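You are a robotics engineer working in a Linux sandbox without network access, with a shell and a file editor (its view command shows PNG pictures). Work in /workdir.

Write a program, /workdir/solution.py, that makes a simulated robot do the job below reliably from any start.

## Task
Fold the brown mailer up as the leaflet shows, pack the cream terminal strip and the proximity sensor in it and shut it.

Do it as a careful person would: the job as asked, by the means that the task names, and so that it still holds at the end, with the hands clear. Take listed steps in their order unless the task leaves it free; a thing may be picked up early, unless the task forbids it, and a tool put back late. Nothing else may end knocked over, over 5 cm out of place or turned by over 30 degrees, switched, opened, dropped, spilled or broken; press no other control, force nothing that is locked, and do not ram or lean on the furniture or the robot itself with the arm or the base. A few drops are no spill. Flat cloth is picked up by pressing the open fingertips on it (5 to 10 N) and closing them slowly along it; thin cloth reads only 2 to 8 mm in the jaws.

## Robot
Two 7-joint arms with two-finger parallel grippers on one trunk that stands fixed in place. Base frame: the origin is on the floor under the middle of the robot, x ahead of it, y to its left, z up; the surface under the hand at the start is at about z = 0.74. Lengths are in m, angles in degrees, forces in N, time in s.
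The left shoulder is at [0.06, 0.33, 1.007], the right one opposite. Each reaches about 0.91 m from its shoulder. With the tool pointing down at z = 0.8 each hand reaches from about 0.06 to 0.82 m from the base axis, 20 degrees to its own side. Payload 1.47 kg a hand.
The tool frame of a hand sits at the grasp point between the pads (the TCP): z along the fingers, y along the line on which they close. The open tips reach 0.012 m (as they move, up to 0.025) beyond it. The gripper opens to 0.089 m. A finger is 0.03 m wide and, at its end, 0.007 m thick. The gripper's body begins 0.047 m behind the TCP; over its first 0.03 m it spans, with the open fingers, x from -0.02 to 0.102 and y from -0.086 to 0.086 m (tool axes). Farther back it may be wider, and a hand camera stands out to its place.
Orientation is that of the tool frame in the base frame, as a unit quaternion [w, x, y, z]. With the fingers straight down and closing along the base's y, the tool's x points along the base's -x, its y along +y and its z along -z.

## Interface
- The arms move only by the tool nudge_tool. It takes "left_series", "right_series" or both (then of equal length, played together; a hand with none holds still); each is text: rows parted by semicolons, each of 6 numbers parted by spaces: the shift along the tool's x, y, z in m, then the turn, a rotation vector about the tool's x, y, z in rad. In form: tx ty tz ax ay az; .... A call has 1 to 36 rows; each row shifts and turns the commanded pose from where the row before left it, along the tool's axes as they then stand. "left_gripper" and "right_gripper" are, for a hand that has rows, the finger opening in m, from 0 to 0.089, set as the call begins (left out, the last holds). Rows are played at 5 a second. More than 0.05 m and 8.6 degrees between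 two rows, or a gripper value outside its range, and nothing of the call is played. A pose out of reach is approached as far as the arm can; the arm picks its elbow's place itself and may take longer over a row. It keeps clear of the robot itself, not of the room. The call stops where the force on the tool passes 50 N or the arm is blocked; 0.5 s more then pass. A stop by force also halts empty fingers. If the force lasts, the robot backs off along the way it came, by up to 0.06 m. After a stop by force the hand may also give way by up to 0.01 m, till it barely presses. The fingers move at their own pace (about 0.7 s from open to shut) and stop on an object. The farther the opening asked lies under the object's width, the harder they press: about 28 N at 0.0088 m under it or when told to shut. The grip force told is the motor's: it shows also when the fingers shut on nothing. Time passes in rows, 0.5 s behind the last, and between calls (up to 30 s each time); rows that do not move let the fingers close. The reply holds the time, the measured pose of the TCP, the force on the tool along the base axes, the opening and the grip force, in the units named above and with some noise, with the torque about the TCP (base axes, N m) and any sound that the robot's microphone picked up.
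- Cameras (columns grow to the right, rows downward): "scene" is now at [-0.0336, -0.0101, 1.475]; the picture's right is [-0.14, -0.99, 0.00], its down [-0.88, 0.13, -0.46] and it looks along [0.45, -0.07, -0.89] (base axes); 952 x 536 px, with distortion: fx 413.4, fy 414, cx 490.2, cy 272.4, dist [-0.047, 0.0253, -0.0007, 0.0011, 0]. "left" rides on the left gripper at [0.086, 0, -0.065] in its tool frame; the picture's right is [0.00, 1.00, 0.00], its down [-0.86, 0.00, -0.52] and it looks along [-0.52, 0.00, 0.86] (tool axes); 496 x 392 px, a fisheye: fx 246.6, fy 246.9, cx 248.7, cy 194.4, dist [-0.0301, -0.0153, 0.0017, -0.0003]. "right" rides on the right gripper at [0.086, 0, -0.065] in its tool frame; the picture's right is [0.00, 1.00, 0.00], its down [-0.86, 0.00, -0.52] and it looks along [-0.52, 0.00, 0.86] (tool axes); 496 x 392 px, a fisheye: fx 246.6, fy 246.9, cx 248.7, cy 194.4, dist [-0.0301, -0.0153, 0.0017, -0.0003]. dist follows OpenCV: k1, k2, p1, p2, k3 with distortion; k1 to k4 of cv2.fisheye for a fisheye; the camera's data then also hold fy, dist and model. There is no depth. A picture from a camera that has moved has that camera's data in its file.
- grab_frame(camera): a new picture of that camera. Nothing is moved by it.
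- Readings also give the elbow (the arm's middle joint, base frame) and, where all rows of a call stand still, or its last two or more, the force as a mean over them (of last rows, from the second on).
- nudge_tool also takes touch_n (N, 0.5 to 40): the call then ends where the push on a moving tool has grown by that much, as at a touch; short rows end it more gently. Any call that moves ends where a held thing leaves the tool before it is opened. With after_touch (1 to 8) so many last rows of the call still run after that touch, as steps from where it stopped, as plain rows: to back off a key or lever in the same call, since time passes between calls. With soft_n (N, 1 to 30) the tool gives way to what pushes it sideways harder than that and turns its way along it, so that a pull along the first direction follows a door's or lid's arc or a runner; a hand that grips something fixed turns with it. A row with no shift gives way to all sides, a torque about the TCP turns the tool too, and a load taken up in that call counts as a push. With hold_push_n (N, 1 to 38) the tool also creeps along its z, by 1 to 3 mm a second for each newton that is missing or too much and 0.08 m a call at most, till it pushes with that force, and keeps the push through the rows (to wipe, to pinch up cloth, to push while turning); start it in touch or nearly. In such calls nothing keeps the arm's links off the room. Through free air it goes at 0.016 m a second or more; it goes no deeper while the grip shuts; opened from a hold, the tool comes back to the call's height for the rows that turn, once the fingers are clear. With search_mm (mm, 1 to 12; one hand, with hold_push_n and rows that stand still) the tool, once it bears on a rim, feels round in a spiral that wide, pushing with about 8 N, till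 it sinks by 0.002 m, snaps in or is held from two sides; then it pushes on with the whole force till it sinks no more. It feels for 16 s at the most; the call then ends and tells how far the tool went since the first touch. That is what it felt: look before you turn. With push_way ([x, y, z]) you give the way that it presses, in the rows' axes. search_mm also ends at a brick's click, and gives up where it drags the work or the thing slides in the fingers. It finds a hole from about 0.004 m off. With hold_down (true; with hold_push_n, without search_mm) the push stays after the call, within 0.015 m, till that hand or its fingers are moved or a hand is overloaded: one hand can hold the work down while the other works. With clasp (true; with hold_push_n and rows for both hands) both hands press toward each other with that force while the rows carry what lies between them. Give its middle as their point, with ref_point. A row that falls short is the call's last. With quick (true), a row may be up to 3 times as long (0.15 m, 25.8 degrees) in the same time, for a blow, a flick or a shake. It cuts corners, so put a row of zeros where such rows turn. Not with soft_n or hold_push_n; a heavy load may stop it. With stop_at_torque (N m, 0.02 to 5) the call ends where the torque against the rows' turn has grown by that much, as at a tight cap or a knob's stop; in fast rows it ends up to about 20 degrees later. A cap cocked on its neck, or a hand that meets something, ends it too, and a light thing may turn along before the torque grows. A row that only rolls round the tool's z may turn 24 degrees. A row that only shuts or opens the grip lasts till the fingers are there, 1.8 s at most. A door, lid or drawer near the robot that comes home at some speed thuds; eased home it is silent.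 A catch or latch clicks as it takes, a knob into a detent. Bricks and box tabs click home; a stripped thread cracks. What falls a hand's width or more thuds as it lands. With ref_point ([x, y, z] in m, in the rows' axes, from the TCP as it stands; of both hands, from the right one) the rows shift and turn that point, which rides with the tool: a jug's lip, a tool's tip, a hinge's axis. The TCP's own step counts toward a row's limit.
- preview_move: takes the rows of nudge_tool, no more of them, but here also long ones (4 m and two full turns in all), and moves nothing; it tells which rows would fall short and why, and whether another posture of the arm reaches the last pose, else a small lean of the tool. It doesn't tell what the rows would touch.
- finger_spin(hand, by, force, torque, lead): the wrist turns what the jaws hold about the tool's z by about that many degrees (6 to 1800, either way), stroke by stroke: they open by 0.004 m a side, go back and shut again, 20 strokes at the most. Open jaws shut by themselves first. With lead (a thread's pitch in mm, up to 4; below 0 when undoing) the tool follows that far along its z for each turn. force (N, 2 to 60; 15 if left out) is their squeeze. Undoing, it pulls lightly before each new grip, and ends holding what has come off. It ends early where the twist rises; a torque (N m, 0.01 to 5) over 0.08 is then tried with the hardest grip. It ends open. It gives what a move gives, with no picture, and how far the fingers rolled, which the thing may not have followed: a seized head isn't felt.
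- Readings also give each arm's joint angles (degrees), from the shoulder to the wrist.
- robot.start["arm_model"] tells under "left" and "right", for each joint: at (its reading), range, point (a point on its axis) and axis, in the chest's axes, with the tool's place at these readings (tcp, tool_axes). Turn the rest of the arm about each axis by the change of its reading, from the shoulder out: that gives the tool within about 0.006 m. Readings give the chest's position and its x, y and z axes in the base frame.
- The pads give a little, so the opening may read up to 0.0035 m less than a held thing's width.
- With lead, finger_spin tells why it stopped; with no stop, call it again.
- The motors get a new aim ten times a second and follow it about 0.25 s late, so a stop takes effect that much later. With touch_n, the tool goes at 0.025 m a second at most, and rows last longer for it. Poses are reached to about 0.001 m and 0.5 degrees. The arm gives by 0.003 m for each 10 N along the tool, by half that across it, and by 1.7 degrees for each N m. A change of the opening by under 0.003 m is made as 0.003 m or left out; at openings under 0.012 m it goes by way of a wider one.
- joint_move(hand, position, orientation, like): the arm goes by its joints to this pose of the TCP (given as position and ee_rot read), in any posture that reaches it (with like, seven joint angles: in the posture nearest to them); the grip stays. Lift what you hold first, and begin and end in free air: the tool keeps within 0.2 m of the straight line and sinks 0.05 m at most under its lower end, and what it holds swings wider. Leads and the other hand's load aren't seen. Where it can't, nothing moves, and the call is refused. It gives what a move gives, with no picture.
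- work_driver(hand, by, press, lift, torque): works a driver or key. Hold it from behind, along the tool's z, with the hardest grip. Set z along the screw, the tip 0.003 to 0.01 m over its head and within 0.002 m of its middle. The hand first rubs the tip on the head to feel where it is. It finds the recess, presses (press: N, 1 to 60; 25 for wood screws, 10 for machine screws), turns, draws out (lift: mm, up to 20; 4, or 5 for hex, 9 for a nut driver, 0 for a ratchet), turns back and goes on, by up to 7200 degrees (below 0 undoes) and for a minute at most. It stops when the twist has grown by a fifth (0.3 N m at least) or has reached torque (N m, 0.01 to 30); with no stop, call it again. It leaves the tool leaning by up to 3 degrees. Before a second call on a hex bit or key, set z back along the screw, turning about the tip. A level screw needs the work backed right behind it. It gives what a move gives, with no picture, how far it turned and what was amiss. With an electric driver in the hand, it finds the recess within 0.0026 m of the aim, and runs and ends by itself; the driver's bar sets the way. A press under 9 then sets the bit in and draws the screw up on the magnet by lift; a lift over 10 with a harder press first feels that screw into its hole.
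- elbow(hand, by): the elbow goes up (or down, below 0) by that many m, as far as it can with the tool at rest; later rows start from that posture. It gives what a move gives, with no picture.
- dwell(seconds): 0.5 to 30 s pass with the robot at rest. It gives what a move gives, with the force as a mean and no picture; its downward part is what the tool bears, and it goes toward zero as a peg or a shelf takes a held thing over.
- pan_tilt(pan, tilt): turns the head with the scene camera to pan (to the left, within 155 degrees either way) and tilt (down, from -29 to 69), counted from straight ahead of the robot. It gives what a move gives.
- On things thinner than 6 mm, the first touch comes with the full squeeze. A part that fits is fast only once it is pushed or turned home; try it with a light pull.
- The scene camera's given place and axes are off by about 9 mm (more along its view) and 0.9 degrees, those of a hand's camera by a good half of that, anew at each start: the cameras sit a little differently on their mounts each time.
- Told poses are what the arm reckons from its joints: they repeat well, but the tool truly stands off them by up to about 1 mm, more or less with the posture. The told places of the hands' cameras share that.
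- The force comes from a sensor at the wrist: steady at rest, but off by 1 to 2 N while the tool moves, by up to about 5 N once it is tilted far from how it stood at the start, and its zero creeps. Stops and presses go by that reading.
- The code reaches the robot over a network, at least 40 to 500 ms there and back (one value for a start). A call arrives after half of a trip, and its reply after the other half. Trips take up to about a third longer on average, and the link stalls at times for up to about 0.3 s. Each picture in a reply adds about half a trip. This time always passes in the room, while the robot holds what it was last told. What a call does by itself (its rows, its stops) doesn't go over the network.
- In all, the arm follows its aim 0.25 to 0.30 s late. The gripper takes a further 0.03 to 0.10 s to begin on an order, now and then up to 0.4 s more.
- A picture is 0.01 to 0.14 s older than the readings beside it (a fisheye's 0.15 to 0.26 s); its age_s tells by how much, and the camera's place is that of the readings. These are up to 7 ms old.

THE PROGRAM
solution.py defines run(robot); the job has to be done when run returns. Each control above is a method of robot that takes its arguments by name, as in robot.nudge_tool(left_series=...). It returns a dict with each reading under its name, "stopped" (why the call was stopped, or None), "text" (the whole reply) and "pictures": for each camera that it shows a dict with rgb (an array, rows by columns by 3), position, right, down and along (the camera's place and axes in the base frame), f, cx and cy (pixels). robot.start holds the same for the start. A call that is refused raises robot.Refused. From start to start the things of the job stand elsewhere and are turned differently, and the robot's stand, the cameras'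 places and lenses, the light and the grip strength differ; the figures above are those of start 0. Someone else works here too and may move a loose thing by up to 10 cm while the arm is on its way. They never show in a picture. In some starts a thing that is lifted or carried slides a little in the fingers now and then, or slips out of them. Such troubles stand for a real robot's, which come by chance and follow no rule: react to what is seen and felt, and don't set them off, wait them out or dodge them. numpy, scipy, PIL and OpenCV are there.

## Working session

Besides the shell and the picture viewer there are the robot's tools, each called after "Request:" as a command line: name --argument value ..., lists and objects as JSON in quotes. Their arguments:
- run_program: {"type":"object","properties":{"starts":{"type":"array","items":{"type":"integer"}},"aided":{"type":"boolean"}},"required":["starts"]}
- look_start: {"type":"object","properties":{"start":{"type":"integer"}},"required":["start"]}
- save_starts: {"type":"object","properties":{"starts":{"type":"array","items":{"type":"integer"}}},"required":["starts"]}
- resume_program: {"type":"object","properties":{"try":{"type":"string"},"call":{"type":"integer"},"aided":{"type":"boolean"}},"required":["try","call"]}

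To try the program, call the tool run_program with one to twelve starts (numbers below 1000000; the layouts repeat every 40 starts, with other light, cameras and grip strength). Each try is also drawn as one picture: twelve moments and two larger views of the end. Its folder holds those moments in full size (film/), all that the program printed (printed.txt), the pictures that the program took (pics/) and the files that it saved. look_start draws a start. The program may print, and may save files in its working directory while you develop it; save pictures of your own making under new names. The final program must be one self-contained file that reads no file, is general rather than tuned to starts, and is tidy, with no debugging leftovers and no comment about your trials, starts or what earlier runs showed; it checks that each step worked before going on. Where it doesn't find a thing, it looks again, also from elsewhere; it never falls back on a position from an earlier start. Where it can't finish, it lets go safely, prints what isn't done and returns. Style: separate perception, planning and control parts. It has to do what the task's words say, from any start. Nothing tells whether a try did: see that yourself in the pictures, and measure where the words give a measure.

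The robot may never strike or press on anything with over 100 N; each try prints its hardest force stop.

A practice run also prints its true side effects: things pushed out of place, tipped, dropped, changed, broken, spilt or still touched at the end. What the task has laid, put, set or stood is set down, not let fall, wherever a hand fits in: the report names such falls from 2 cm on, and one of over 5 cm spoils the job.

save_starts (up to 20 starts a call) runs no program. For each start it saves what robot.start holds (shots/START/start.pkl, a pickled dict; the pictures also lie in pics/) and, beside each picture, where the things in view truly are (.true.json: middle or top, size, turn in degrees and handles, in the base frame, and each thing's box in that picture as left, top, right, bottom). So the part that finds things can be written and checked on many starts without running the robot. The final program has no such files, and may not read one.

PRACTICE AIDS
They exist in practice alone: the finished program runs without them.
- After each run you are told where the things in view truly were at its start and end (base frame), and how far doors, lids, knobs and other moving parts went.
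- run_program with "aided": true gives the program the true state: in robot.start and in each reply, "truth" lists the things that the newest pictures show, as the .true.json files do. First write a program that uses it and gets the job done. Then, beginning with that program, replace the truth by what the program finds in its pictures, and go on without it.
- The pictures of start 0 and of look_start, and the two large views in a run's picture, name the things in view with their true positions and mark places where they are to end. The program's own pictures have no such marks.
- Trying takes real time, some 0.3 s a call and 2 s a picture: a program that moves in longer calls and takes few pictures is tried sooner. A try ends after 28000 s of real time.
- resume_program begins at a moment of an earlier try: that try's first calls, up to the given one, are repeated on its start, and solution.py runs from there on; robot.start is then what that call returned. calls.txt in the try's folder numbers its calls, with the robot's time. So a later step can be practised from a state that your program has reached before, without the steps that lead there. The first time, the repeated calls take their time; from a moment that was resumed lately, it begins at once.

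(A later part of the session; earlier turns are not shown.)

```bash
cd /workdir; ls; ls dev runs v | head -120; cat dev/lib0.py; cat dev/lib1.py; cat dev/mk.sh
```

```text
dev
pics
runs
shots
solution.py
start0
v
dev:
cam.py
e.py
lib0.py
lib1.py
mk.sh

runs:
003_start5
004_start6
005_start6
006_start6
007_start6
008_start6
009_start6
010_start6
011_start6
012_start6
013_start6
014_start6
015_start6
016_start6
017_start6

v:
a.png
b.png
c.png
d.png
m0.png
m1.png
m2.png
m3.png
m4.png
import re, pickle
import numpy as np, cv2
from scipy.spatial.transform import Rotation as Rot
np.set_printoptions(suppress=True, precision=1, linewidth=200)

def quat_to_R(q):
    return Rot.from_quat([q[1], q[2], q[3], q[0]]).as_matrix()
def R_to_quat(R):
    x, y, z, w = Rot.from_matrix(R).as_quat(); return [float(w), float(x), float(y), float(z)]
def unit(v):
    v = np.asarray(v, float); return v / np.linalg.norm(v)
def frame(z, x):
    z = unit(z); x = np.asarray(x, float); x = unit(x - z * (x @ z)); return np.column_stack([x, np.cross(z, x), z])
def turn(axis, deg):
    a = np.radians(deg); x, y, z = axis
    K = np.array([[0, -z, y], [z, 0, -x], [-y, x, 0]], float)
    return np.eye(3) + np.sin(a) * K + (1 - np.cos(a)) * K @ K
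def rx(d): return turn((1, 0, 0), d)
def ry(d): return turn((0, 1, 0), d)
def rz(d): return turn((0, 0, 1), d)
def rotvec(R): return Rot.from_matrix(R).as_rotvec()
DOWN = np.diag([-1., 1, -1])

class Kin:
    REST = np.array([-30., 0, 0, 110, 0, 70, 0])
    def __init__(s, start, h):
        m = start['arm_model'][h]
        C = np.array(start['chest axes']).T; c = np.array(start['chest position'])
        s.at = np.array(m['at']); s.lim = np.array(m['range'])
        s.pt = np.array(m['point']) @ C.T + c
        s.ax = np.array([unit(C @ a) for a in m['axis']])
        s.tcp = C @ m['tcp'] + c
        s.R0 = Rot.from_matrix(C @ np.array(m['tool_axes']).T).as_matrix()
    def fk(s, q):
        R = np.eye(3); t = np.zeros(3); P = []; A = []
        for i in range(7):
            P.append(R @ s.pt[i] + t); A.append(R @ s.ax[i])
            Ri = turn(s.ax[i], q[i] - s.at[i])
            t = t + R @ (s.pt[i] - Ri @ s.pt[i]); R = R @ Ri
        return R @ s.tcp + t, R @ s.R0, np.array(P), np.array(A)
    def ik(s, p, R, q0, rest=None, W=np.array([.3, 1, 1, .2, .6, .2, .02]), iters=80):
        q = np.array(q0, float)
        for k in range(iters):
            t, Q, P, A = s.fk(q)
            e = np.r_[p - t, 0.3 * rotvec(R @ Q.T)]
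            J = np.vstack([np.cross(A, t - P).T, 0.3 * A.T])
            Ji = J.T @ np.linalg.inv(J @ J.T + 1e-5 * np.eye(6))
            d = Ji @ e
            if rest is not None and k < iters - 8:
                d += (np.eye(7) - Ji @ J) @ (0.5 * W * np.radians(rest - q))
            d = np.degrees(d); d *= min(1, 15 / max(1e-9, abs(d).max()))
            q = np.clip(q + d, s.lim[:, 0] + 2, s.lim[:, 1] - 2)
            if rest is None and np.linalg.norm(e) < 1e-5: break
        t, Q, _, _ = s.fk(q)
        return q, np.linalg.norm(np.r_[p - t, 0.3 * rotvec(R @ Q.T)])
    def posture(s, p, R):
        best = None
        for j7 in (-110, 0, 110):
            q0 = s.REST.copy(); q0[6] = j7
            q, e = s.ik(p, R, q0, s.REST)
            c = 1e4 * e + np.abs(q - s.REST)[:6].sum() * 0.01 + max(0, abs(q[6]) - 140) * .1
            if best is None or c < best[0]: best = c, q, e
        return best[1]

KNOWN = re.compile(r'^(time_s|chest|head pan|(left|right)_(position|ee_rot|wrist|opening|finger|joint|elbow)|(left|right)_mean|(left|right)_still|stops so far|(left|right) joints allow)')
class Rig:
    def __init__(s, robot):
        s.r = robot; s.last = robot.start; s.quiet = False
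        st = robot.start if 'arm_model' in robot.start else pickle.loads(MODEL)
        s.kin = {h: Kin(st, h) for h in ('left', 'right')}
        s.cmd = {h: s.pose(h) for h in ('left', 'right')}
    def pose(s, h):
        return np.array(s.last[h + '_position']), quat_to_R(s.last[h + '_ee_rot'])
    def F(s, h): return np.array(s.last[h + '_wrist_force'])
    def take(s, rep):
        s.last = rep
        for l in rep['text'].split('\n'):
            if not KNOWN.match(l) and 'as much as was asked' not in l: print('   !', l)
        return rep
    def log(s, h):
        p, R = s.pose(h); c, C = s.cmd[h]
        if not s.quiet: print('  ', h[0], 'err', (p - c) * 1000, '%.1f' % np.degrees(np.linalg.norm(rotvec(R.T @ C))), 'F', s.F(h), 'q', np.round(s.last[h + '_joint angles']).astype(int), 'o %.1f' % (1000 * s.last[h + '_opening']))
    def jump(s, h, pose, like=None):
        q = s.kin[h].posture(*pose) if like is None else like
        s.take(s.r.joint_move(hand=h, position=[float(v) for v in pose[0]], orientation=R_to_quat(pose[1]), like=[float(v) for v in q]))
        s.cmd[h] = pose; s.log(h); return s.last
    def path(s, h, wps, step, rot):
        p, R = s.cmd[h]; out = []
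        for q, Q in wps:
            q = np.asarray(q, float); rv = rotvec(R.T @ Q)
            n = max(1, int(np.ceil(max(np.linalg.norm(q - p) / step, np.degrees(np.linalg.norm(rv)) / rot) - 1e-6)))
            out += [(p + (q - p) * i / n, R @ Rot.from_rotvec(rv * i / n).as_matrix()) for i in range(1, n + 1)]
            p, R = q, Q
        return out
    def play(s, paths, grips={}, **kw):
        n = max(len(v) for v in paths.values())
        paths = {h: v + [v[-1]] * (n - len(v)) for h, v in paths.items()}
        for i in range(0, n, 36):
            a = {}; seq = {}
            for h, v in paths.items():
                seq[h] = [s.cmd[h]] + v[i:i + 36]
                a[h + '_series'] = '; '.join(' '.join('%.6f' % x for x in np.r_[R.T @ (q - p), rotvec(R.T @ Q)]) for (p, R), (q, Q) in zip(seq[h], seq[h][1:]))
                if grips.get(h) is not None: a[h + '_gripper'] = grips[h]
            rep = s.take(s.r.nudge_tool(**a, **kw))
            for h in paths:
                s.cmd[h] = seq[h][-1]
                if rep['stopped']:
                    m = re.search(r'row (\d+)', rep['stopped'])
                    if m and 'line' in rep['stopped']:
                        (p, R), (q, Q) = seq[h][int(m[1]) - 1], seq[h][int(m[1])]
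                        d = q - p; t = (s.pose(h)[0] - p) @ d / max(d @ d, 1e-12)
                        s.cmd[h] = p + t * d, R @ Rot.from_rotvec(rotvec(R.T @ Q) * np.clip(t, -1, 1)).as_matrix()
                    else: s.cmd[h] = s.pose(h)
            if rep['stopped']: break
        for h in paths: s.log(h)
        return s.last
    def go(s, h, wps, grip=None, step=0.03, rot=7, **kw):
        return s.play({h: s.path(h, wps, step, rot)}, {h: grip}, **kw)
    def shift(s, h, d, **kw):
        p, R = s.cmd[h]
        return s.go(h, [(p + np.asarray(d), R)], **kw)
    def grip(s, h, o): return s.play({h: [s.cmd[h]] * 2}, {h: o})
    def wait(s, t=0.5): return s.take(s.r.dwell(seconds=t))
    def snap(s, cam, name):
        rep = s.r.grab_frame(camera=cam)
        pic = rep['pictures'][cam]
        pickle.dump((pic, {k: v for k, v in rep.items() if k != 'pictures'}, {k: v for k, v in s.last.items() if k != 'pictures'}), open(name + '.pkl', 'wb'))
        cv2.imwrite(name + '.png', pic['rgb'][..., ::-1])
        return rep
SHORT = {'front wall':'F','back wall':'B','left front ear':'lfe','right front ear':'rfe','left back ear':'lbe','right back ear':'rbe','left outer wall':'lo','right outer wall':'ro','left wall top':'lt','right wall top':'rt','left inner wall':'li','right inner wall':'ri','lid':'lid','left lid wing':'lw','right lid wing':'rw','tuck flap':'tuck'}
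def tr(rep):
    return {t['name']: t for t in rep.get('truth', [])}
def show(rep, tag=''):
    T = tr(rep); m = T.get('brown mailer')
    print(tag, 't=%s' % rep.get('time_s'), (m['centre'], m['yaw'], m['tilt']) if m else None, ' '.join('%s=%.0f' % (v, T['brown mailer ' + k]['now']) for k, v in SHORT.items() if 'brown mailer ' + k in T))
class Frame:
    def __init__(s, rep):
        m = tr(rep)['brown mailer']
        s.o = np.array([m['centre'][0], m['centre'][1], 0.74]); s.R = rz(m['yaw'] + 90)
    def P(s, x, y, z): return s.o + s.R @ np.array([x, y, z]) / 1000.
    def tip(s, p, R, L=0.024):
        R = s.R @ R
        return s.P(*p) - L * R[:, 2], R
RL = rz(-90) @ DOWN
RR = rz(90) @ DOWN
def tipof(g, M, h, L=0.024, cmd=False):
    p, R = g.cmd[h] if cmd else g.pose(h)
    return M.R.T @ (p + L * R[:, 2] - M.o) * 1000
def hold(g, M, h, x, y, R, f=0.005):
    g.go(h, [M.tip((x, y, 20), R)])
    g.go(h, [M.tip((x, y, -2), R)], step=0.003, touch_n=3)
    g.shift(h, [0, 0, -f])
def tiplen(o):
    # linkage: radius 55 mm
    return 0.0245 + (np.sqrt(0.055**2 - (o / 2 - 0.009)**2) - np.sqrt(0.055**2 - 0.009**2))
def at(M, p, R, off):
    R = M.R @ R
    return M.P(*p) - R @ np.asarray(off), R
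def where(g, M, h, off):
    p, R = g.pose(h)
    return M.R.T @ (p + R @ np.asarray(off) - M.o) * 1000
def hold(g, M, h, x, y, R, f=15, z=3):
    g.go(h, [M.tip((x, y, z + 17), R)])
    g.go(h, [M.tip((x, y, z - 5), R)], step=0.003, touch_n=3)
    way = [float(v) for v in g.cmd[h][1].T @ [0, 0, -1]]
    g.play({h: [g.cmd[h]] * 6}, hold_push_n=f, push_way=way, hold_down=True)
    g.cmd[h] = g.pose(h)
MODEL = b'\x80\x04\x95[\x07\x00\x00\x00\x00\x00\x00}\x94(\x8c\tarm_model\x94}\x94(\x8c\x04left\x94}\x94(\x8c\x02at\x94]\x94(G@F1\xeb\x85\x1e\xb8RG\xc02\x0f\\(\xf5\xc2\x8fG\xc0\x1fG\xae\x14z\xe1HG@]\xc6fffffG\xc0\x03\xc2\x8f\\(\xf5\xc3G@S\xb1\xeb\x85\x1e\xb8RG\xc0a\xd1\x99\x99\x99\x99\x9ae\x8c\x05range\x94]\x94(]\x94(G\xc0e\xe0\x00\x00\x00\x00\x00G@e\xe0\x00\x00\x00\x00\x00e]\x94(G\xc0]\x00\x00\x00\x00\x00\x00G@]\x80\x00\x00\x00\x00\x00e]\x94(G\xc0e\xe0\x00\x00\x00\x00\x00G@e\xe0\x00\x00\x00\x00\x00e]\x94(G\xc0\x08\x00\x00\x00\x00\x00\x00G@f\xa0\x00\x00\x00\x00\x00e]\x94(G\xc0e\xe0\x00\x00\x00\x00\x00G@e\xe0\x00\x00\x00\x00\x00e]\x94(G\xc0W\xc0\x00\x00\x00\x00\x00G@f@\x00\x00\x00\x00\x00e]\x94(G\xc0e\xe0\x00\x00\x00\x00\x00G@e\xe0\x00\x00\x00\x00\x00ee\x8c\x05point\x94]\x94(]\x94(G?\xae\xb8Q\xeb\x85\x1e\xb8G?\xd5\x1e\xb8Q\xeb\x85\x1fG\x00\x00\x00\x00\x00\x00\x00\x00e]\x94(G?\xae\xb8Q\xeb\x85\x1e\xb8G?\xd5\x1e\xb8Q\xeb\x85\x1fG\x00\x00\x00\x00\x00\x00\x00\x00e]\x94(G\xbft\x12\x05\xbc\x01\xa3nG?\xd9/\x1a\x9f\xbev\xc9G?\xd1\xd4\x95\x18*\x991e]\x94(G?\xa2\x1f\xf2\xe4\x8e\x8arG?\xd7Mj\x16\x1eOvG?\xd2\xdc]c\x88e\x95e]\x94(G?\xd4<\x9e\xec\xbf\xb1[G?\xc3\xa2\x9cw\x9akQG?\xd3x\x03F\xdc]de]\x94(G?\xd4<\x9e\xec\xbf\xb1[G?\xc3\xa2\x9cw\x9akQG?\xd3x\x03F\xdc]de]\x94(G?\xd8\x1a6\xe2\xeb\x1cCG?\xbbqu\x8e!\x96SG?\xca\x85\x87\x93\xdd\x97\xf6ee\x8c\x04axis\x94]\x94(]\x94(G\x00\x00\x00\x00\x00\x00\x00\x00G\x00\x00\x00\x00\x00\x00\x00\x00G\xbf\xf0\x00\x00\x00\x00\x00\x00e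]\x94(G?\xe6bM\xd2\xf1\xa9\xfcG?\xe6\xde\x00\xd1\xb7\x17YG\x00\x00\x00\x00\x00\x00\x00\x00e]\x94(G?\xccZ\x1c\xac\x081\'G\xbf\xcb\xc0\x1a6\xe2\xeb\x1cG\xbf\xeel"h\t\xd4\x95e]\x94(G?\xe37K\xc6\xa7\xef\x9eG?\xe9\x8dO\xdf;dZG\xbf\xa5\x9b=\x07\xc8K^e]\x94(G\xbf\xe8\xeec\x1f\x8a\t\x03G?\xe3\x13@N\xa4\xa8\xc1G?\xc8\xd4\xfd\xf3\xb6E\xa2e]\x94(G?\xe3rGE8\xef5G?\xe9j\x16\x1eOv`G?\x1a6\xe2\xeb\x1cC-e]\x94(G\xbf@bM\xd2\xf1\xa9\xfcG?*6\xe2\xeb\x1cC-G?\xf0\x00\x00\x00\x00\x00\x00ee\x8c\x06slides\x94]\x94(\x89\x89\x89\x89\x89\x89\x89e\x8c\x03tcp\x94]\x94(G?\xd8\x1b\xdaQ\x19\xce\x07G?\xbbqu\x8e!\x96SG?\xadc\x88e\x94\xafOe\x8c\ttool_axes\x94]\x94(]\x94(G\xbf\xf0\x00\x00\x00\x00\x00\x00G\xbf:6\xe2\xeb\x1cC-G\xbf@bM\xd2\xf1\xa9\xfce]\x94(G\xbf:6\xe2\xeb\x1cC-G?\xf0\x00\x00\x00\x00\x00\x00G\xbf*6\xe2\xeb\x1cC-e]\x94(G?@bM\xd2\xf1\xa9\xfcG\xbf*6\xe2\xeb\x1cC-G\xbf\xf0\x00\x00\x00\x00\x00\x00eeu\x8c\x05right\x94}\x94(h\x05]\x94(G@S\x17\n=p\xa3\xd7G\xc0C\xc3\xd7\n=p\xa4G\xc0E=p\xa3\xd7\n=G@^<(\xf5\xc2\x8f\\G\xc09s33333G@V\x8a\xe1G\xae\x14{G\xc0a]\xc2\x8f\\(\xf6eh\x07]\x94(]\x94(G\xc0e\xe0\x00\x00\x00\x00\x00G@e\xe0\x00\x00\x00\x00\x00e]\x94(G\xc0]\x00\x00\x00\x00\x00\x00G@]\x80\x00\x00\x00\x00\x00e]\x94(G\xc0e\xe0\x00\x00\x00\x00\x00G@e\xe0\x00\x00\x00\x00\x00e]\x94(G\xc0\x08\x00\x00\x00\x00\x00\x00G@f\xa0\x00\x00\x00\x00\x00e]\x94(G\xc0e\xe0\x00\x00\x00\x00\x00G@e\xe0\x00\x00\x00\x00\x00e]\x94(G\xc0W\xc0\x00\x00\x00\x00\x00G@f@\x00\x00\x00\x00\x00e]\x94(G\xc0e\xe0\x00\x00\x00\x00\x00G@e\xe0\x00\x00\x00\x00\x00eeh\x10]\x94(]\x94(G?\xae\xb8Q\xeb\x85\x1e\xb8G\xbf\xd5\x1e\xb8Q\xeb\x85\x1fG\x00\x00\x00\x00\x00\x00\x00\x00e]\x94(G?\xae\xb8Q\xeb\x85\x1e\xb8G\xbf\xd5\x1e\xb8Q\xeb\x85\x1fG\x00\x00\x00\x00\x00\x00\x00\x00e]\x94(G?\x90bM\xd2\xf1\xa9\xfcG\xbf\xe0[\xc0\x1a6\xe2\xebG?\xcc\xed\x91hr\xb0!e]\x94(G?\xadp\xa3\xd7\n=qG\xbf\xdfe\xfd\x8a\xda\xb9\xf5G?\xd0\t\xd4\x95\x18*\x99e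]\x94(G?\xd5\x9c\xe0u\xf6\xfd"G\xbf\xd2\xa7\xef\x9d\xb2-\x0eG?\xd4\xa7\x1d\xe6\x9a\xd4,e]\x94(G?\xd5\x9c\xe0u\xf6\xfd"G\xbf\xd2\xa7\xef\x9d\xb2-\x0eG?\xd4\xa7\x1d\xe6\x9a\xd4,e]\x94(G?\xd9L\x98_\x06\xf6\x94G\xbf\xce\xe61\xf8\xa0\x90.G?\xcc\xeaJ\x8c\x15L\x98eeh\x19]\x94(]\x94(G\x00\x00\x00\x00\x00\x00\x00\x00G\x00\x00\x00\x00\x00\x00\x00\x00G?\xf0\x00\x00\x00\x00\x00\x00e]\x94(G\xbf\xef\x18\xfcPH\x16\xf0G?\xce.\xb1\xc42\xcaXG\x00\x00\x00\x00\x00\x00\x00\x00e]\x94(G\xbf\xc36z\x0f\x90\x96\xbcG\xbf\xe3\xca\xc0\x83\x12n\x98G?\xe8\xae}Vl\xf4\x1fe]\x94(G\xbf\xe3\x01:\x92\xa3\x05SG?\xe5\xc3a\x13@N\xa5G?\xdb\x81\xd7\xdb\xf4\x87\xfde]\x94(G?\xe8)\xc7y\xa6\xb5\x0bG?\xe4\xfa\xac\xd9\xe8>BG?x\x93t\xbcj~\xfae]\x94(G\xbf\xe4\xfa\xac\xd9\xe8>BG?\xe8)\xc7y\xa6\xb5\x0bG?\x1a6\xe2\xeb\x1cC-e]\x94(G?b\xd7s\x18\xfcPHG?a4\x04\xeaJ\x8c\x15G\xbf\xf0\x00\x00\x00\x00\x00\x00eeh"]\x94(\x89\x89\x89\x89\x89\x89\x89eh$]\x94(G?\xd9Q\x82\xa9\x93\x0b\xe1G\xbf\xce\xdc]c\x88e\x95G?\xb3{J#9\xc0\xeceh&]\x94(]\x94(G\xbf\xf0\x00\x00\x00\x00\x00\x00G?[\xdaQ\x19\xce\x07_G\xbfb\xd7s\x18\xfcPHe]\x94(G?[\xdaQ\x19\xce\x07_G?\xf0\x00\x00\x00\x00\x00\x00G?a4\x04\xeaJ\x8c\x15e]\x94(G?b\xd7s\x18\xfcPHG?a4\x04\xeaJ\x8c\x15G\xbf\xf0\x00\x00\x00\x00\x00\x00eeuu\x8c\nchest axes\x94]\x94(]\x94(G?\xf0\x00\x00\x00\x00\x00\x00G?:6\xe2\xeb\x1cC-G\x00\x00\x00\x00\x00\x00\x00\x00e]\x94(G\xbf:6\xe2\xeb\x1cC-G?\xf0\x00\x00\x00\x00\x00\x00G\x00\x00\x00\x00\x00\x00\x00\x00e]\x94(G\x00\x00\x00\x00\x00\x00\x00\x00G\x00\x00\x00\x00\x00\x00\x00\x00G?\xf0\x00\x00\x00\x00\x00\x00ee\x8c\x0echest position\x94]\x94(G?\x1a6\xe2\xeb\x1cC-G\x80\x00\x00\x00\x00\x00\x00\x00G?\xf0\x1b\xdaQ\x19\xce\x07eu.'
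def hold(g, M, h, x, y, R, f=15, z=3, bias=(0, 0)):
    g.go(h, [M.tip((x, y, z + 17), R)])
    g.go(h, [M.tip((x, y, z - 5), R)], step=0.003, touch_n=3)
    way = [float(v) for v in g.cmd[h][1].T @ [0, 0, -1]]
    g.play({h: [g.cmd[h]] * 5}, hold_push_n=f, push_way=way, hold_down=True)
    want = M.R @ np.r_[bias, 0]
    for i in range(3):
        d = (g.F(h) - want) * [1, 1, 0]
        if np.linalg.norm(d) < 2: break
        p, R = g.cmd[h]
        g.play({h: [(p + d / 4000, R)] * 4}, hold_push_n=f, push_way=way, hold_down=True)
    g.cmd[h] = g.pose(h)
#!/bin/bash
# usage: mk.sh exp.py
cd /workdir; cat dev/lib0.py dev/lib1.py $1 > solution.py
```

View /workdir/start0/pics/000_scene.png

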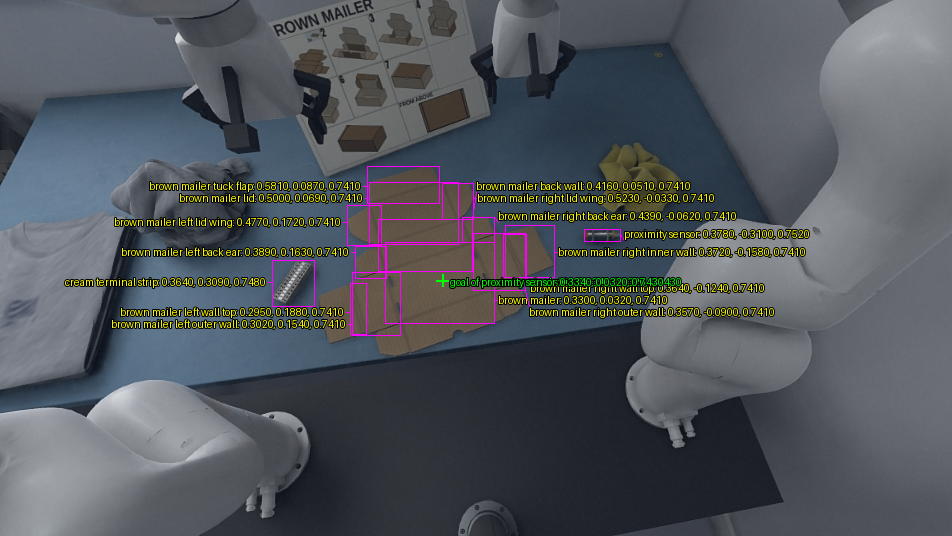

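```bash
cd /workdir; cat dev/e.py; cat dev/cam.py; ls runs/012_start6 runs/012_start6/* | head -60; ls runs/003_start5; python3 -c "
import pickle
s=pickle.load(open('shots/6/start.pkl','rb'))
print(s.keys())
"; cat shots/6/pics/*scene*.true.json | head -c 5000
```

```text
def run(robot):
    g = Rig(robot); M = Frame(robot.start)
    HL = rx(-25) @ RL
    g.quiet = True
    o = 0.04
    g.grip('left', 0); g.grip('right', o)
    g.jump('left', M.tip((20, 60, 150), HL))
    g.jump('right', M.tip((-135, -30, 120), RR))
    hold(g, M, 'left', 25, 10, HL, 22, bias=(4, 0))
    off = [0, o / 2, tiplen(o)]
    robot.grab_frame(camera='scene')
    def sh(tag=''): 
        r = g.last; T = tr(r); a = T['brown mailer front wall']['now']; p = where(g, M, 'right', off)
        print(tag, p[[0, 2]], g.F('right')[[0, 2]], g.F('left'), T['brown mailer']['centre'][0], 'F', a, 'rel %.1f' % (p[2] - 1.5 - 61 * np.sin(np.radians(a))))
    y = -20
    W = ry(-6) @ RR
    g.go('right', [at(M, (-123, y, 12), W, off)])
    r = g.go('right', [at(M, (-123, y, -5), W, off)], step=0.002, touch_n=2)
    z0 = where(g, M, 'right', off)[2]; print(z0)
    for dz in (3.5, 3, 2.5, 2, 1.5):
        M = Frame(g.last)
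        g.go('right', [at(M, (-121, y, z0 + dz), W, off)])
        g.go('right', [at(M, (-116, y, z0 + dz), W, off)], step=0.001); sh(dz)
        g.go('right', [at(M, (-113, y, z0 + dz), W, off)], step=0.001); sh('   ')
        g.shift('right', [-0.01, 0, 0])
    for pre, n in ((3.5, 16), (3.5, 8), (3.5, 4), (5.5, 8), (5.5, 4), (5.5, 2)):
        M = Frame(g.last)
        g.go('right', [at(M, (-121, y, z0 + .3), W, off)])
        g.go('right', [at(M, (-117.3 + pre, y, z0 + .3), W, off)], step=0.001); sh((pre, n))
        g.play({'right': [at(M, (-117.3 + pre + z * z / 122 + z * .15, y, z0 + .3 + z), W, off) for z in np.linspace(0, 10, n + 1)[1:]]}); sh('   ')
        g.shift('right', [-0.012, 0, 0])
import numpy as np, cv2, pickle
def project(pic, P):
    P=np.asarray(P,float); d=P-pic['position']
    x=d@pic['right']; y=d@pic['down']; z=d@pic['along']; k=pic['dist']
    if pic['model']=='fisheye':
        r=np.hypot(x,y)+1e-12; t=np.arctan2(r,z); t2=t*t
        s=t*(1+t2*(k[0]+t2*(k[1]+t2*(k[2]+t2*k[3]))))/r
        u,v=x*s,y*s
    else:
        a,b=x/z,y/z; r2=a*a+b*b; s=1+r2*(k[0]+r2*(k[1]+r2*k[4]))
        u=a*s+2*k[2]*a*b+k[3]*(r2+2*a*a); v=b*s+k[2]*(r2+2*b*b)+2*k[3]*a*b
    return np.stack([u*pic['f']+pic['cx'],v*pic['fy']+pic['cy']],-1)
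def plane_view(pic, origin, ex, ey, ur, vr, res):
    u=np.arange(ur[0],ur[1],res*np.sign(ur[1]-ur[0])); v=np.arange(vr[0],vr[1],res*np.sign(vr[1]-vr[0]))
    U,V=np.meshgrid(u,v)
    P=np.asarray(origin)+U[...,None]*np.asarray(ex)+V[...,None]*np.asarray(ey)
    m=project(pic,P).astype(np.float32)
    return cv2.remap(np.ascontiguousarray(pic['rgb'][...,::-1]),m[...,0],m[...,1],cv2.INTER_CUBIC),u,v
def grid(im,u,v,step=0.01,lab=5):
    im=im.copy(); ov=im.copy()
    for k in range(int(np.ceil(u.min()/step)),int(u.max()/step)+1):
        i=int(np.argmin(abs(u-k*step))); cv2.line(ov,(i,0),(i,len(v)),(0,255,255) if k%lab==0 else (255,255,255),1)
        if k%lab==0: cv2.putText(im,'%d'%round(k*step*1000),(i+2,12),0,.45,(0,255,0),1); cv2.putText(ov,'%d'%round(k*step*1000),(i+2,12),0,.45,(0,255,0),1)
    for k in range(int(np.ceil(v.min()/step)),int(v.max()/step)+1):
        i=int(np.argmin(abs(v-k*step))); cv2.line(ov,(0,i),(len(u),i),(0,255,255) if k%lab==0 else (255,255,255),1)
        if k%lab==0: cv2.putText(im,'%d'%round(k*step*1000),(2,i-2),0,.45,(0,255,0),1); cv2.putText(ov,'%d'%round(k*step*1000),(2,i-2),0,.45,(0,255,0),1)
    return cv2.addWeighted(im,.8,ov,.2,0)
def gam(im,g=0.7): return (255*(im/255.)**g).astype(np.uint8)
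runs/012_start6/calls.txt
runs/012_start6/film.png
runs/012_start6/printed.txt
runs/012_start6/solution.py

runs/012_start6:
calls.txt
film
film.png
pics
printed.txt
solution.py

runs/012_start6/film:
00_0s.png
01_9s.png
02_15s.png
03_21s.png
04_21s.png
05_28s.png
06_28s.png
07_33s.png
08_39s.png
09_45s.png
10_50s.png
11_50s.png

runs/012_start6/pics:
000_left.json
000_left.png
000_right.json
000_right.png
000_scene.json
000_scene.png
011_scene.json
011_scene.png
blank0.pkl
blank0.png
blank1.pkl
blank1.png
blank2.pkl
blank2.png
blank3.pkl
blank3.png
blank4.pkl
blank4.png
calls.txt
film
film.png
grip_front0.pkl
grip_front0.png
grip_front1.pkl
grip_front1.png
grip_front2.pkl
grip_front2.png
grip_side0.pkl
grip_side0.png
grip_side1.pkl
grip_side1.png
grip_side2.pkl
grip_side2.png
leaf0.pkl
leaf0.png
leaf1.pkl
leaf1.png
leaf2.pkl
leaf2.png
leaf3.pkl
leaf3.png
leaf4.pkl
leaf4.png
pics
printed.txt
s0.pkl
s0.png
solution.py
dict_keys(['stopped', 'text', 'time_s', 'left_position', 'left_ee_rot', 'left_wrist_force', 'left_wrist_torque', 'left_opening', 'left_finger_force', 'left_joint angles', 'left_elbow', 'right_position', 'right_ee_rot', 'right_wrist_force', 'right_wrist_torque', 'right_opening', 'right_finger_force', 'right_joint angles', 'right_elbow', 'chest position', 'chest axes', 'head pan, tilt', 'pictures', 'arm_model'])
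{"time_s": 0.0, "things": [{"name": "brown mailer", "centre": [0.385, -0.051, 0.741], "size": [0.186, 0.113, 0.003], "yaw": -93.0, "tilt": 0, "foot_top_z": [0.74, 0.743], "box": [456, 232, 562, 290]}, {"name": "cream terminal strip", "centre": [0.385, 0.306, 0.748], "size": [0.088, 0.03, 0.016], "yaw": -76.0, "tilt": 0, "foot_top_z": [0.74, 0.756], "box": [287, 245, 339, 273]}, {"name": "brown mailer inside", "top": [0.389, -0.051, 0.743], "size": [0.142, 0.086], "yaw": -93.0}, {"name": "proximity sensor", "centre": [0.378, -0.373, 0.752], "size": [0.071, 0.028, 0.024], "yaw": -107.0, "tilt": 0, "foot_top_z": [0.74, 0.764], "box": [667, 250, 708, 268]}, {"name": "brown mailer left wall top", "centre": [0.392, 0.109, 0.741], "moves": "turns", "axis": [1.0, -0.05, 0.0], "pivot": [0.392, 0.105, 0.741], "now": 0.0, "shut_open": [90.0, 0.0], "box": [417, 232, 427, 283]}, {"name": "brown mailer left outer wall", "centre": [0.391, 0.074, 0.741], "moves": "turns", "axis": [1.0, -0.05, 0.0], "pivot": [0.389, 0.042, 0.741], "now": -0.0, "shut_open": [90.0, 0.0], "box": [420, 231, 461, 287]}, {"name": "brown mailer left inner wall", "centre": [0.394, 0.143, 0.741], "handles": [[0.395, 0.166, 0.741]], "moves": "turns", "axis": [1.0, -0.05, 0.0], "pivot": [0.392, 0.112, 0.741], "now": 0.0, "shut_open": [90.0, 0.0], "box": [383, 232, 423, 283]}, {"name": "brown mailer left front ear", "centre": [0.304, 0.068, 0.741], "handles": [[0.308, 0.087, 0.741]], "moves": "turns", "axis": [1.0, -0.05, 0.0], "pivot": [0.3, 0.043, 0.741], "now": -0.0, "shut_open": [90.0, 0.0], "box": [426, 287, 458, 318]}, {"name": "brown mailer left back ear", "centre": [0.477, 0.06, 0.741], "handles": [[0.474, 0.079, 0.741]], "moves": "turns", "axis": [1.0, -0.05, 0.0], "pivot": [0.478, 0.035, 0.741], "now": 0.0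, "shut_open": [90.0, 0.0], "box": [435, 206, 465, 232]}, {"name": "brown mailer right inner wall", "centre": [0.376, -0.245, 0.741], "handles": [[0.375, -0.268, 0.741]], "moves": "turns", "axis": [-1.0, 0.05, 0.0], "pivot": [0.377, -0.214, 0.741], "now": 0.0, "shut_open": [90.0, 0.0], "box": [597, 238, 637, 290]}, {"name": "brown mailer right wall top", "centre": [0.378, -0.211, 0.741], "moves": "turns", "axis": [-1.0, 0.05, 0.0], "pivot": [0.378, -0.207, 0.741], "now": 0.0, "shut_open": [90.0, 0.0], "box": [594, 238, 601, 290]}, {"name": "brown mailer right outer wall", "centre": [0.379, -0.176, 0.741], "moves": "turns", "axis": [-1.0, 0.05, 0.0], "pivot": [0.381, -0.144, 0.741], "now": -0.0, "shut_open": [90.0, 0.0], "box": [560, 235, 599, 293]}, {"name": "brown mailer right back ear", "centre": [0.466, -0.17, 0.741], "handles": [[0.461, -0.189, 0.741]], "moves": "turns", "axis": [-1.0, 0.05, 0.0], "pivot": [0.469, -0.145, 0.741], "now": 0.0, "shut_open": [90.0, 0.0], "box": [557, 210, 586, 236]}, {"name": "brown mailer right front ear", "centre": [0.293, -0.162, 0.741], "handles": [[0.296, -0.181, 0.741]], "moves": "turns", "axis": [-1.0, 0.05, 0.0], "pivot": [0.292, -0.137, 0.741], "now": -0.0, "shut_open": [90.0, 0.0], "box": [560, 291, 592, 322]}, {"name": "brown mailer front wall", "centre": [0.297, -0.047, 0.741], "moves": "turns", "axis": [0.05, 1.0, 0.0], "pivot": [0.328, -0.048, 0.741], "now": 0.0, "shut_open": [90.0, 0.0], "box": [455, 286, 562, 323]}, {"name": "brown mailer back wall", "centre": [0.473, -0.055, 0.741], "moves": "turns", "axis": [-0.05, -1.0, 0.0], "pivot": [0.441, -0.054, 0.741], "now": -0.0, "shut_open": [90.0, 0.0], "box": [462, 205, 558, 236]}]}
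```

View /workdir/v/a.png

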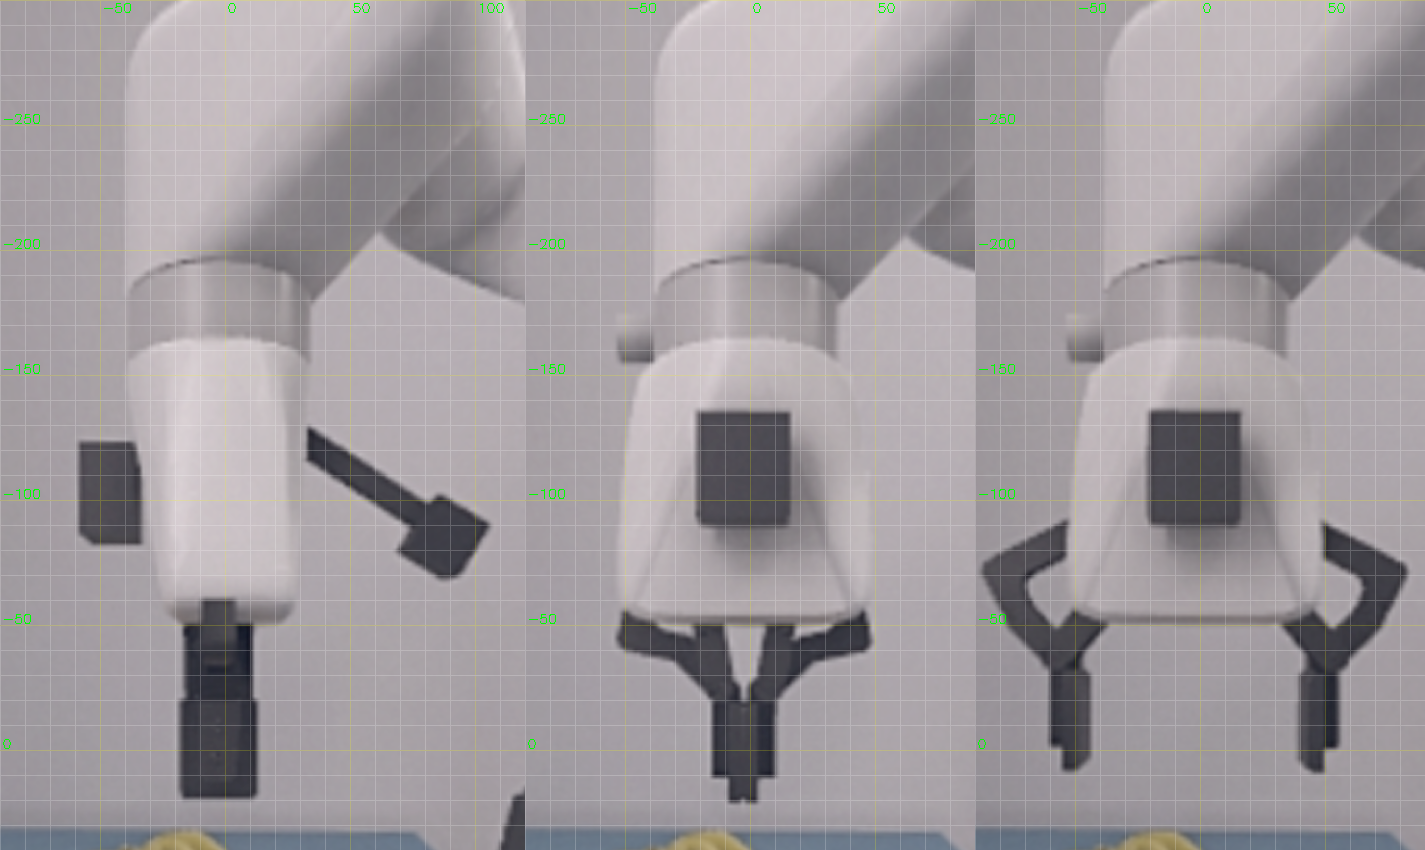

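```bash
cd /workdir; python3 -c "
import cv2,numpy as np
ims=[cv2.imread('pics/leaf%d.png'%i) for i in range(4)]
print([i.shape for i in ims])
im=np.vstack([np.hstack(ims[:2]),np.hstack(ims[2:])])
im=cv2.resize(im,None,fx=1.5,fy=1.5,interpolation=cv2.INTER_CUBIC)
cv2.imwrite('v/leafs.png',(255*(im/255.)**.7).astype(np.uint8))
"
```

```text
[ WARN:0@0.009] global loadsave.cpp:275 findDecoder imread_('pics/leaf0.png'): can't open/read file: check file path/integrity
[ WARN:0@0.009] global loadsave.cpp:275 findDecoder imread_('pics/leaf1.png'): can't open/read file: check file path/integrity
[ WARN:0@0.009] global loadsave.cpp:275 findDecoder imread_('pics/leaf2.png'): can't open/read file: check file path/integrity
[ WARN:0@0.009] global loadsave.cpp:275 findDecoder imread_('pics/leaf3.png'): can't open/read file: check file path/integrity
Traceback (most recent call last):
  File "<string>", line 4, in <module>
    print([i.shape for i in ims])
           ^^^^^^^
AttributeError: 'NoneType' object has no attribute 'shape'
```

View /workdir/v/leafs.png

```text
The path /workdir/v/leafs.png does not exist. Please provide a valid path.
```

```bash
cd /workdir; ls pics | head; ls runs/003_start5; python3 -c "
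import cv2,numpy as np
ims=[cv2.imread('runs/003_start5/leaf%d.png'%i) for i in range(4)]
print([i.shape for i in ims])
im=np.vstack([np.hstack(ims[:2]),np.hstack(ims[2:])])
im=cv2.resize(im,None,fx=1.5,fy=1.5,interpolation=cv2.INTER_CUBIC)
cv2.imwrite('v/leafs.png',(255*(im/255.)**.7).astype(np.uint8))
"
```

```text
blank0.pkl
blank0.png
blank1.pkl
blank1.png
blank2.pkl
blank2.png
blank3.pkl
blank3.png
blank4.pkl
blank4.png
calls.txt
film
film.png
grip_front0.pkl
grip_front0.png
grip_front1.pkl
grip_front1.png
grip_front2.pkl
grip_front2.png
grip_side0.pkl
grip_side0.png
grip_side1.pkl
grip_side1.png
grip_side2.pkl
grip_side2.png
leaf0.pkl
leaf0.png
leaf1.pkl
leaf1.png
leaf2.pkl
leaf2.png
leaf3.pkl
leaf3.png
leaf4.pkl
leaf4.png
pics
printed.txt
s0.pkl
s0.png
solution.py
[(392, 496, 3), (392, 496, 3), (392, 496, 3), (392, 496, 3)]
```

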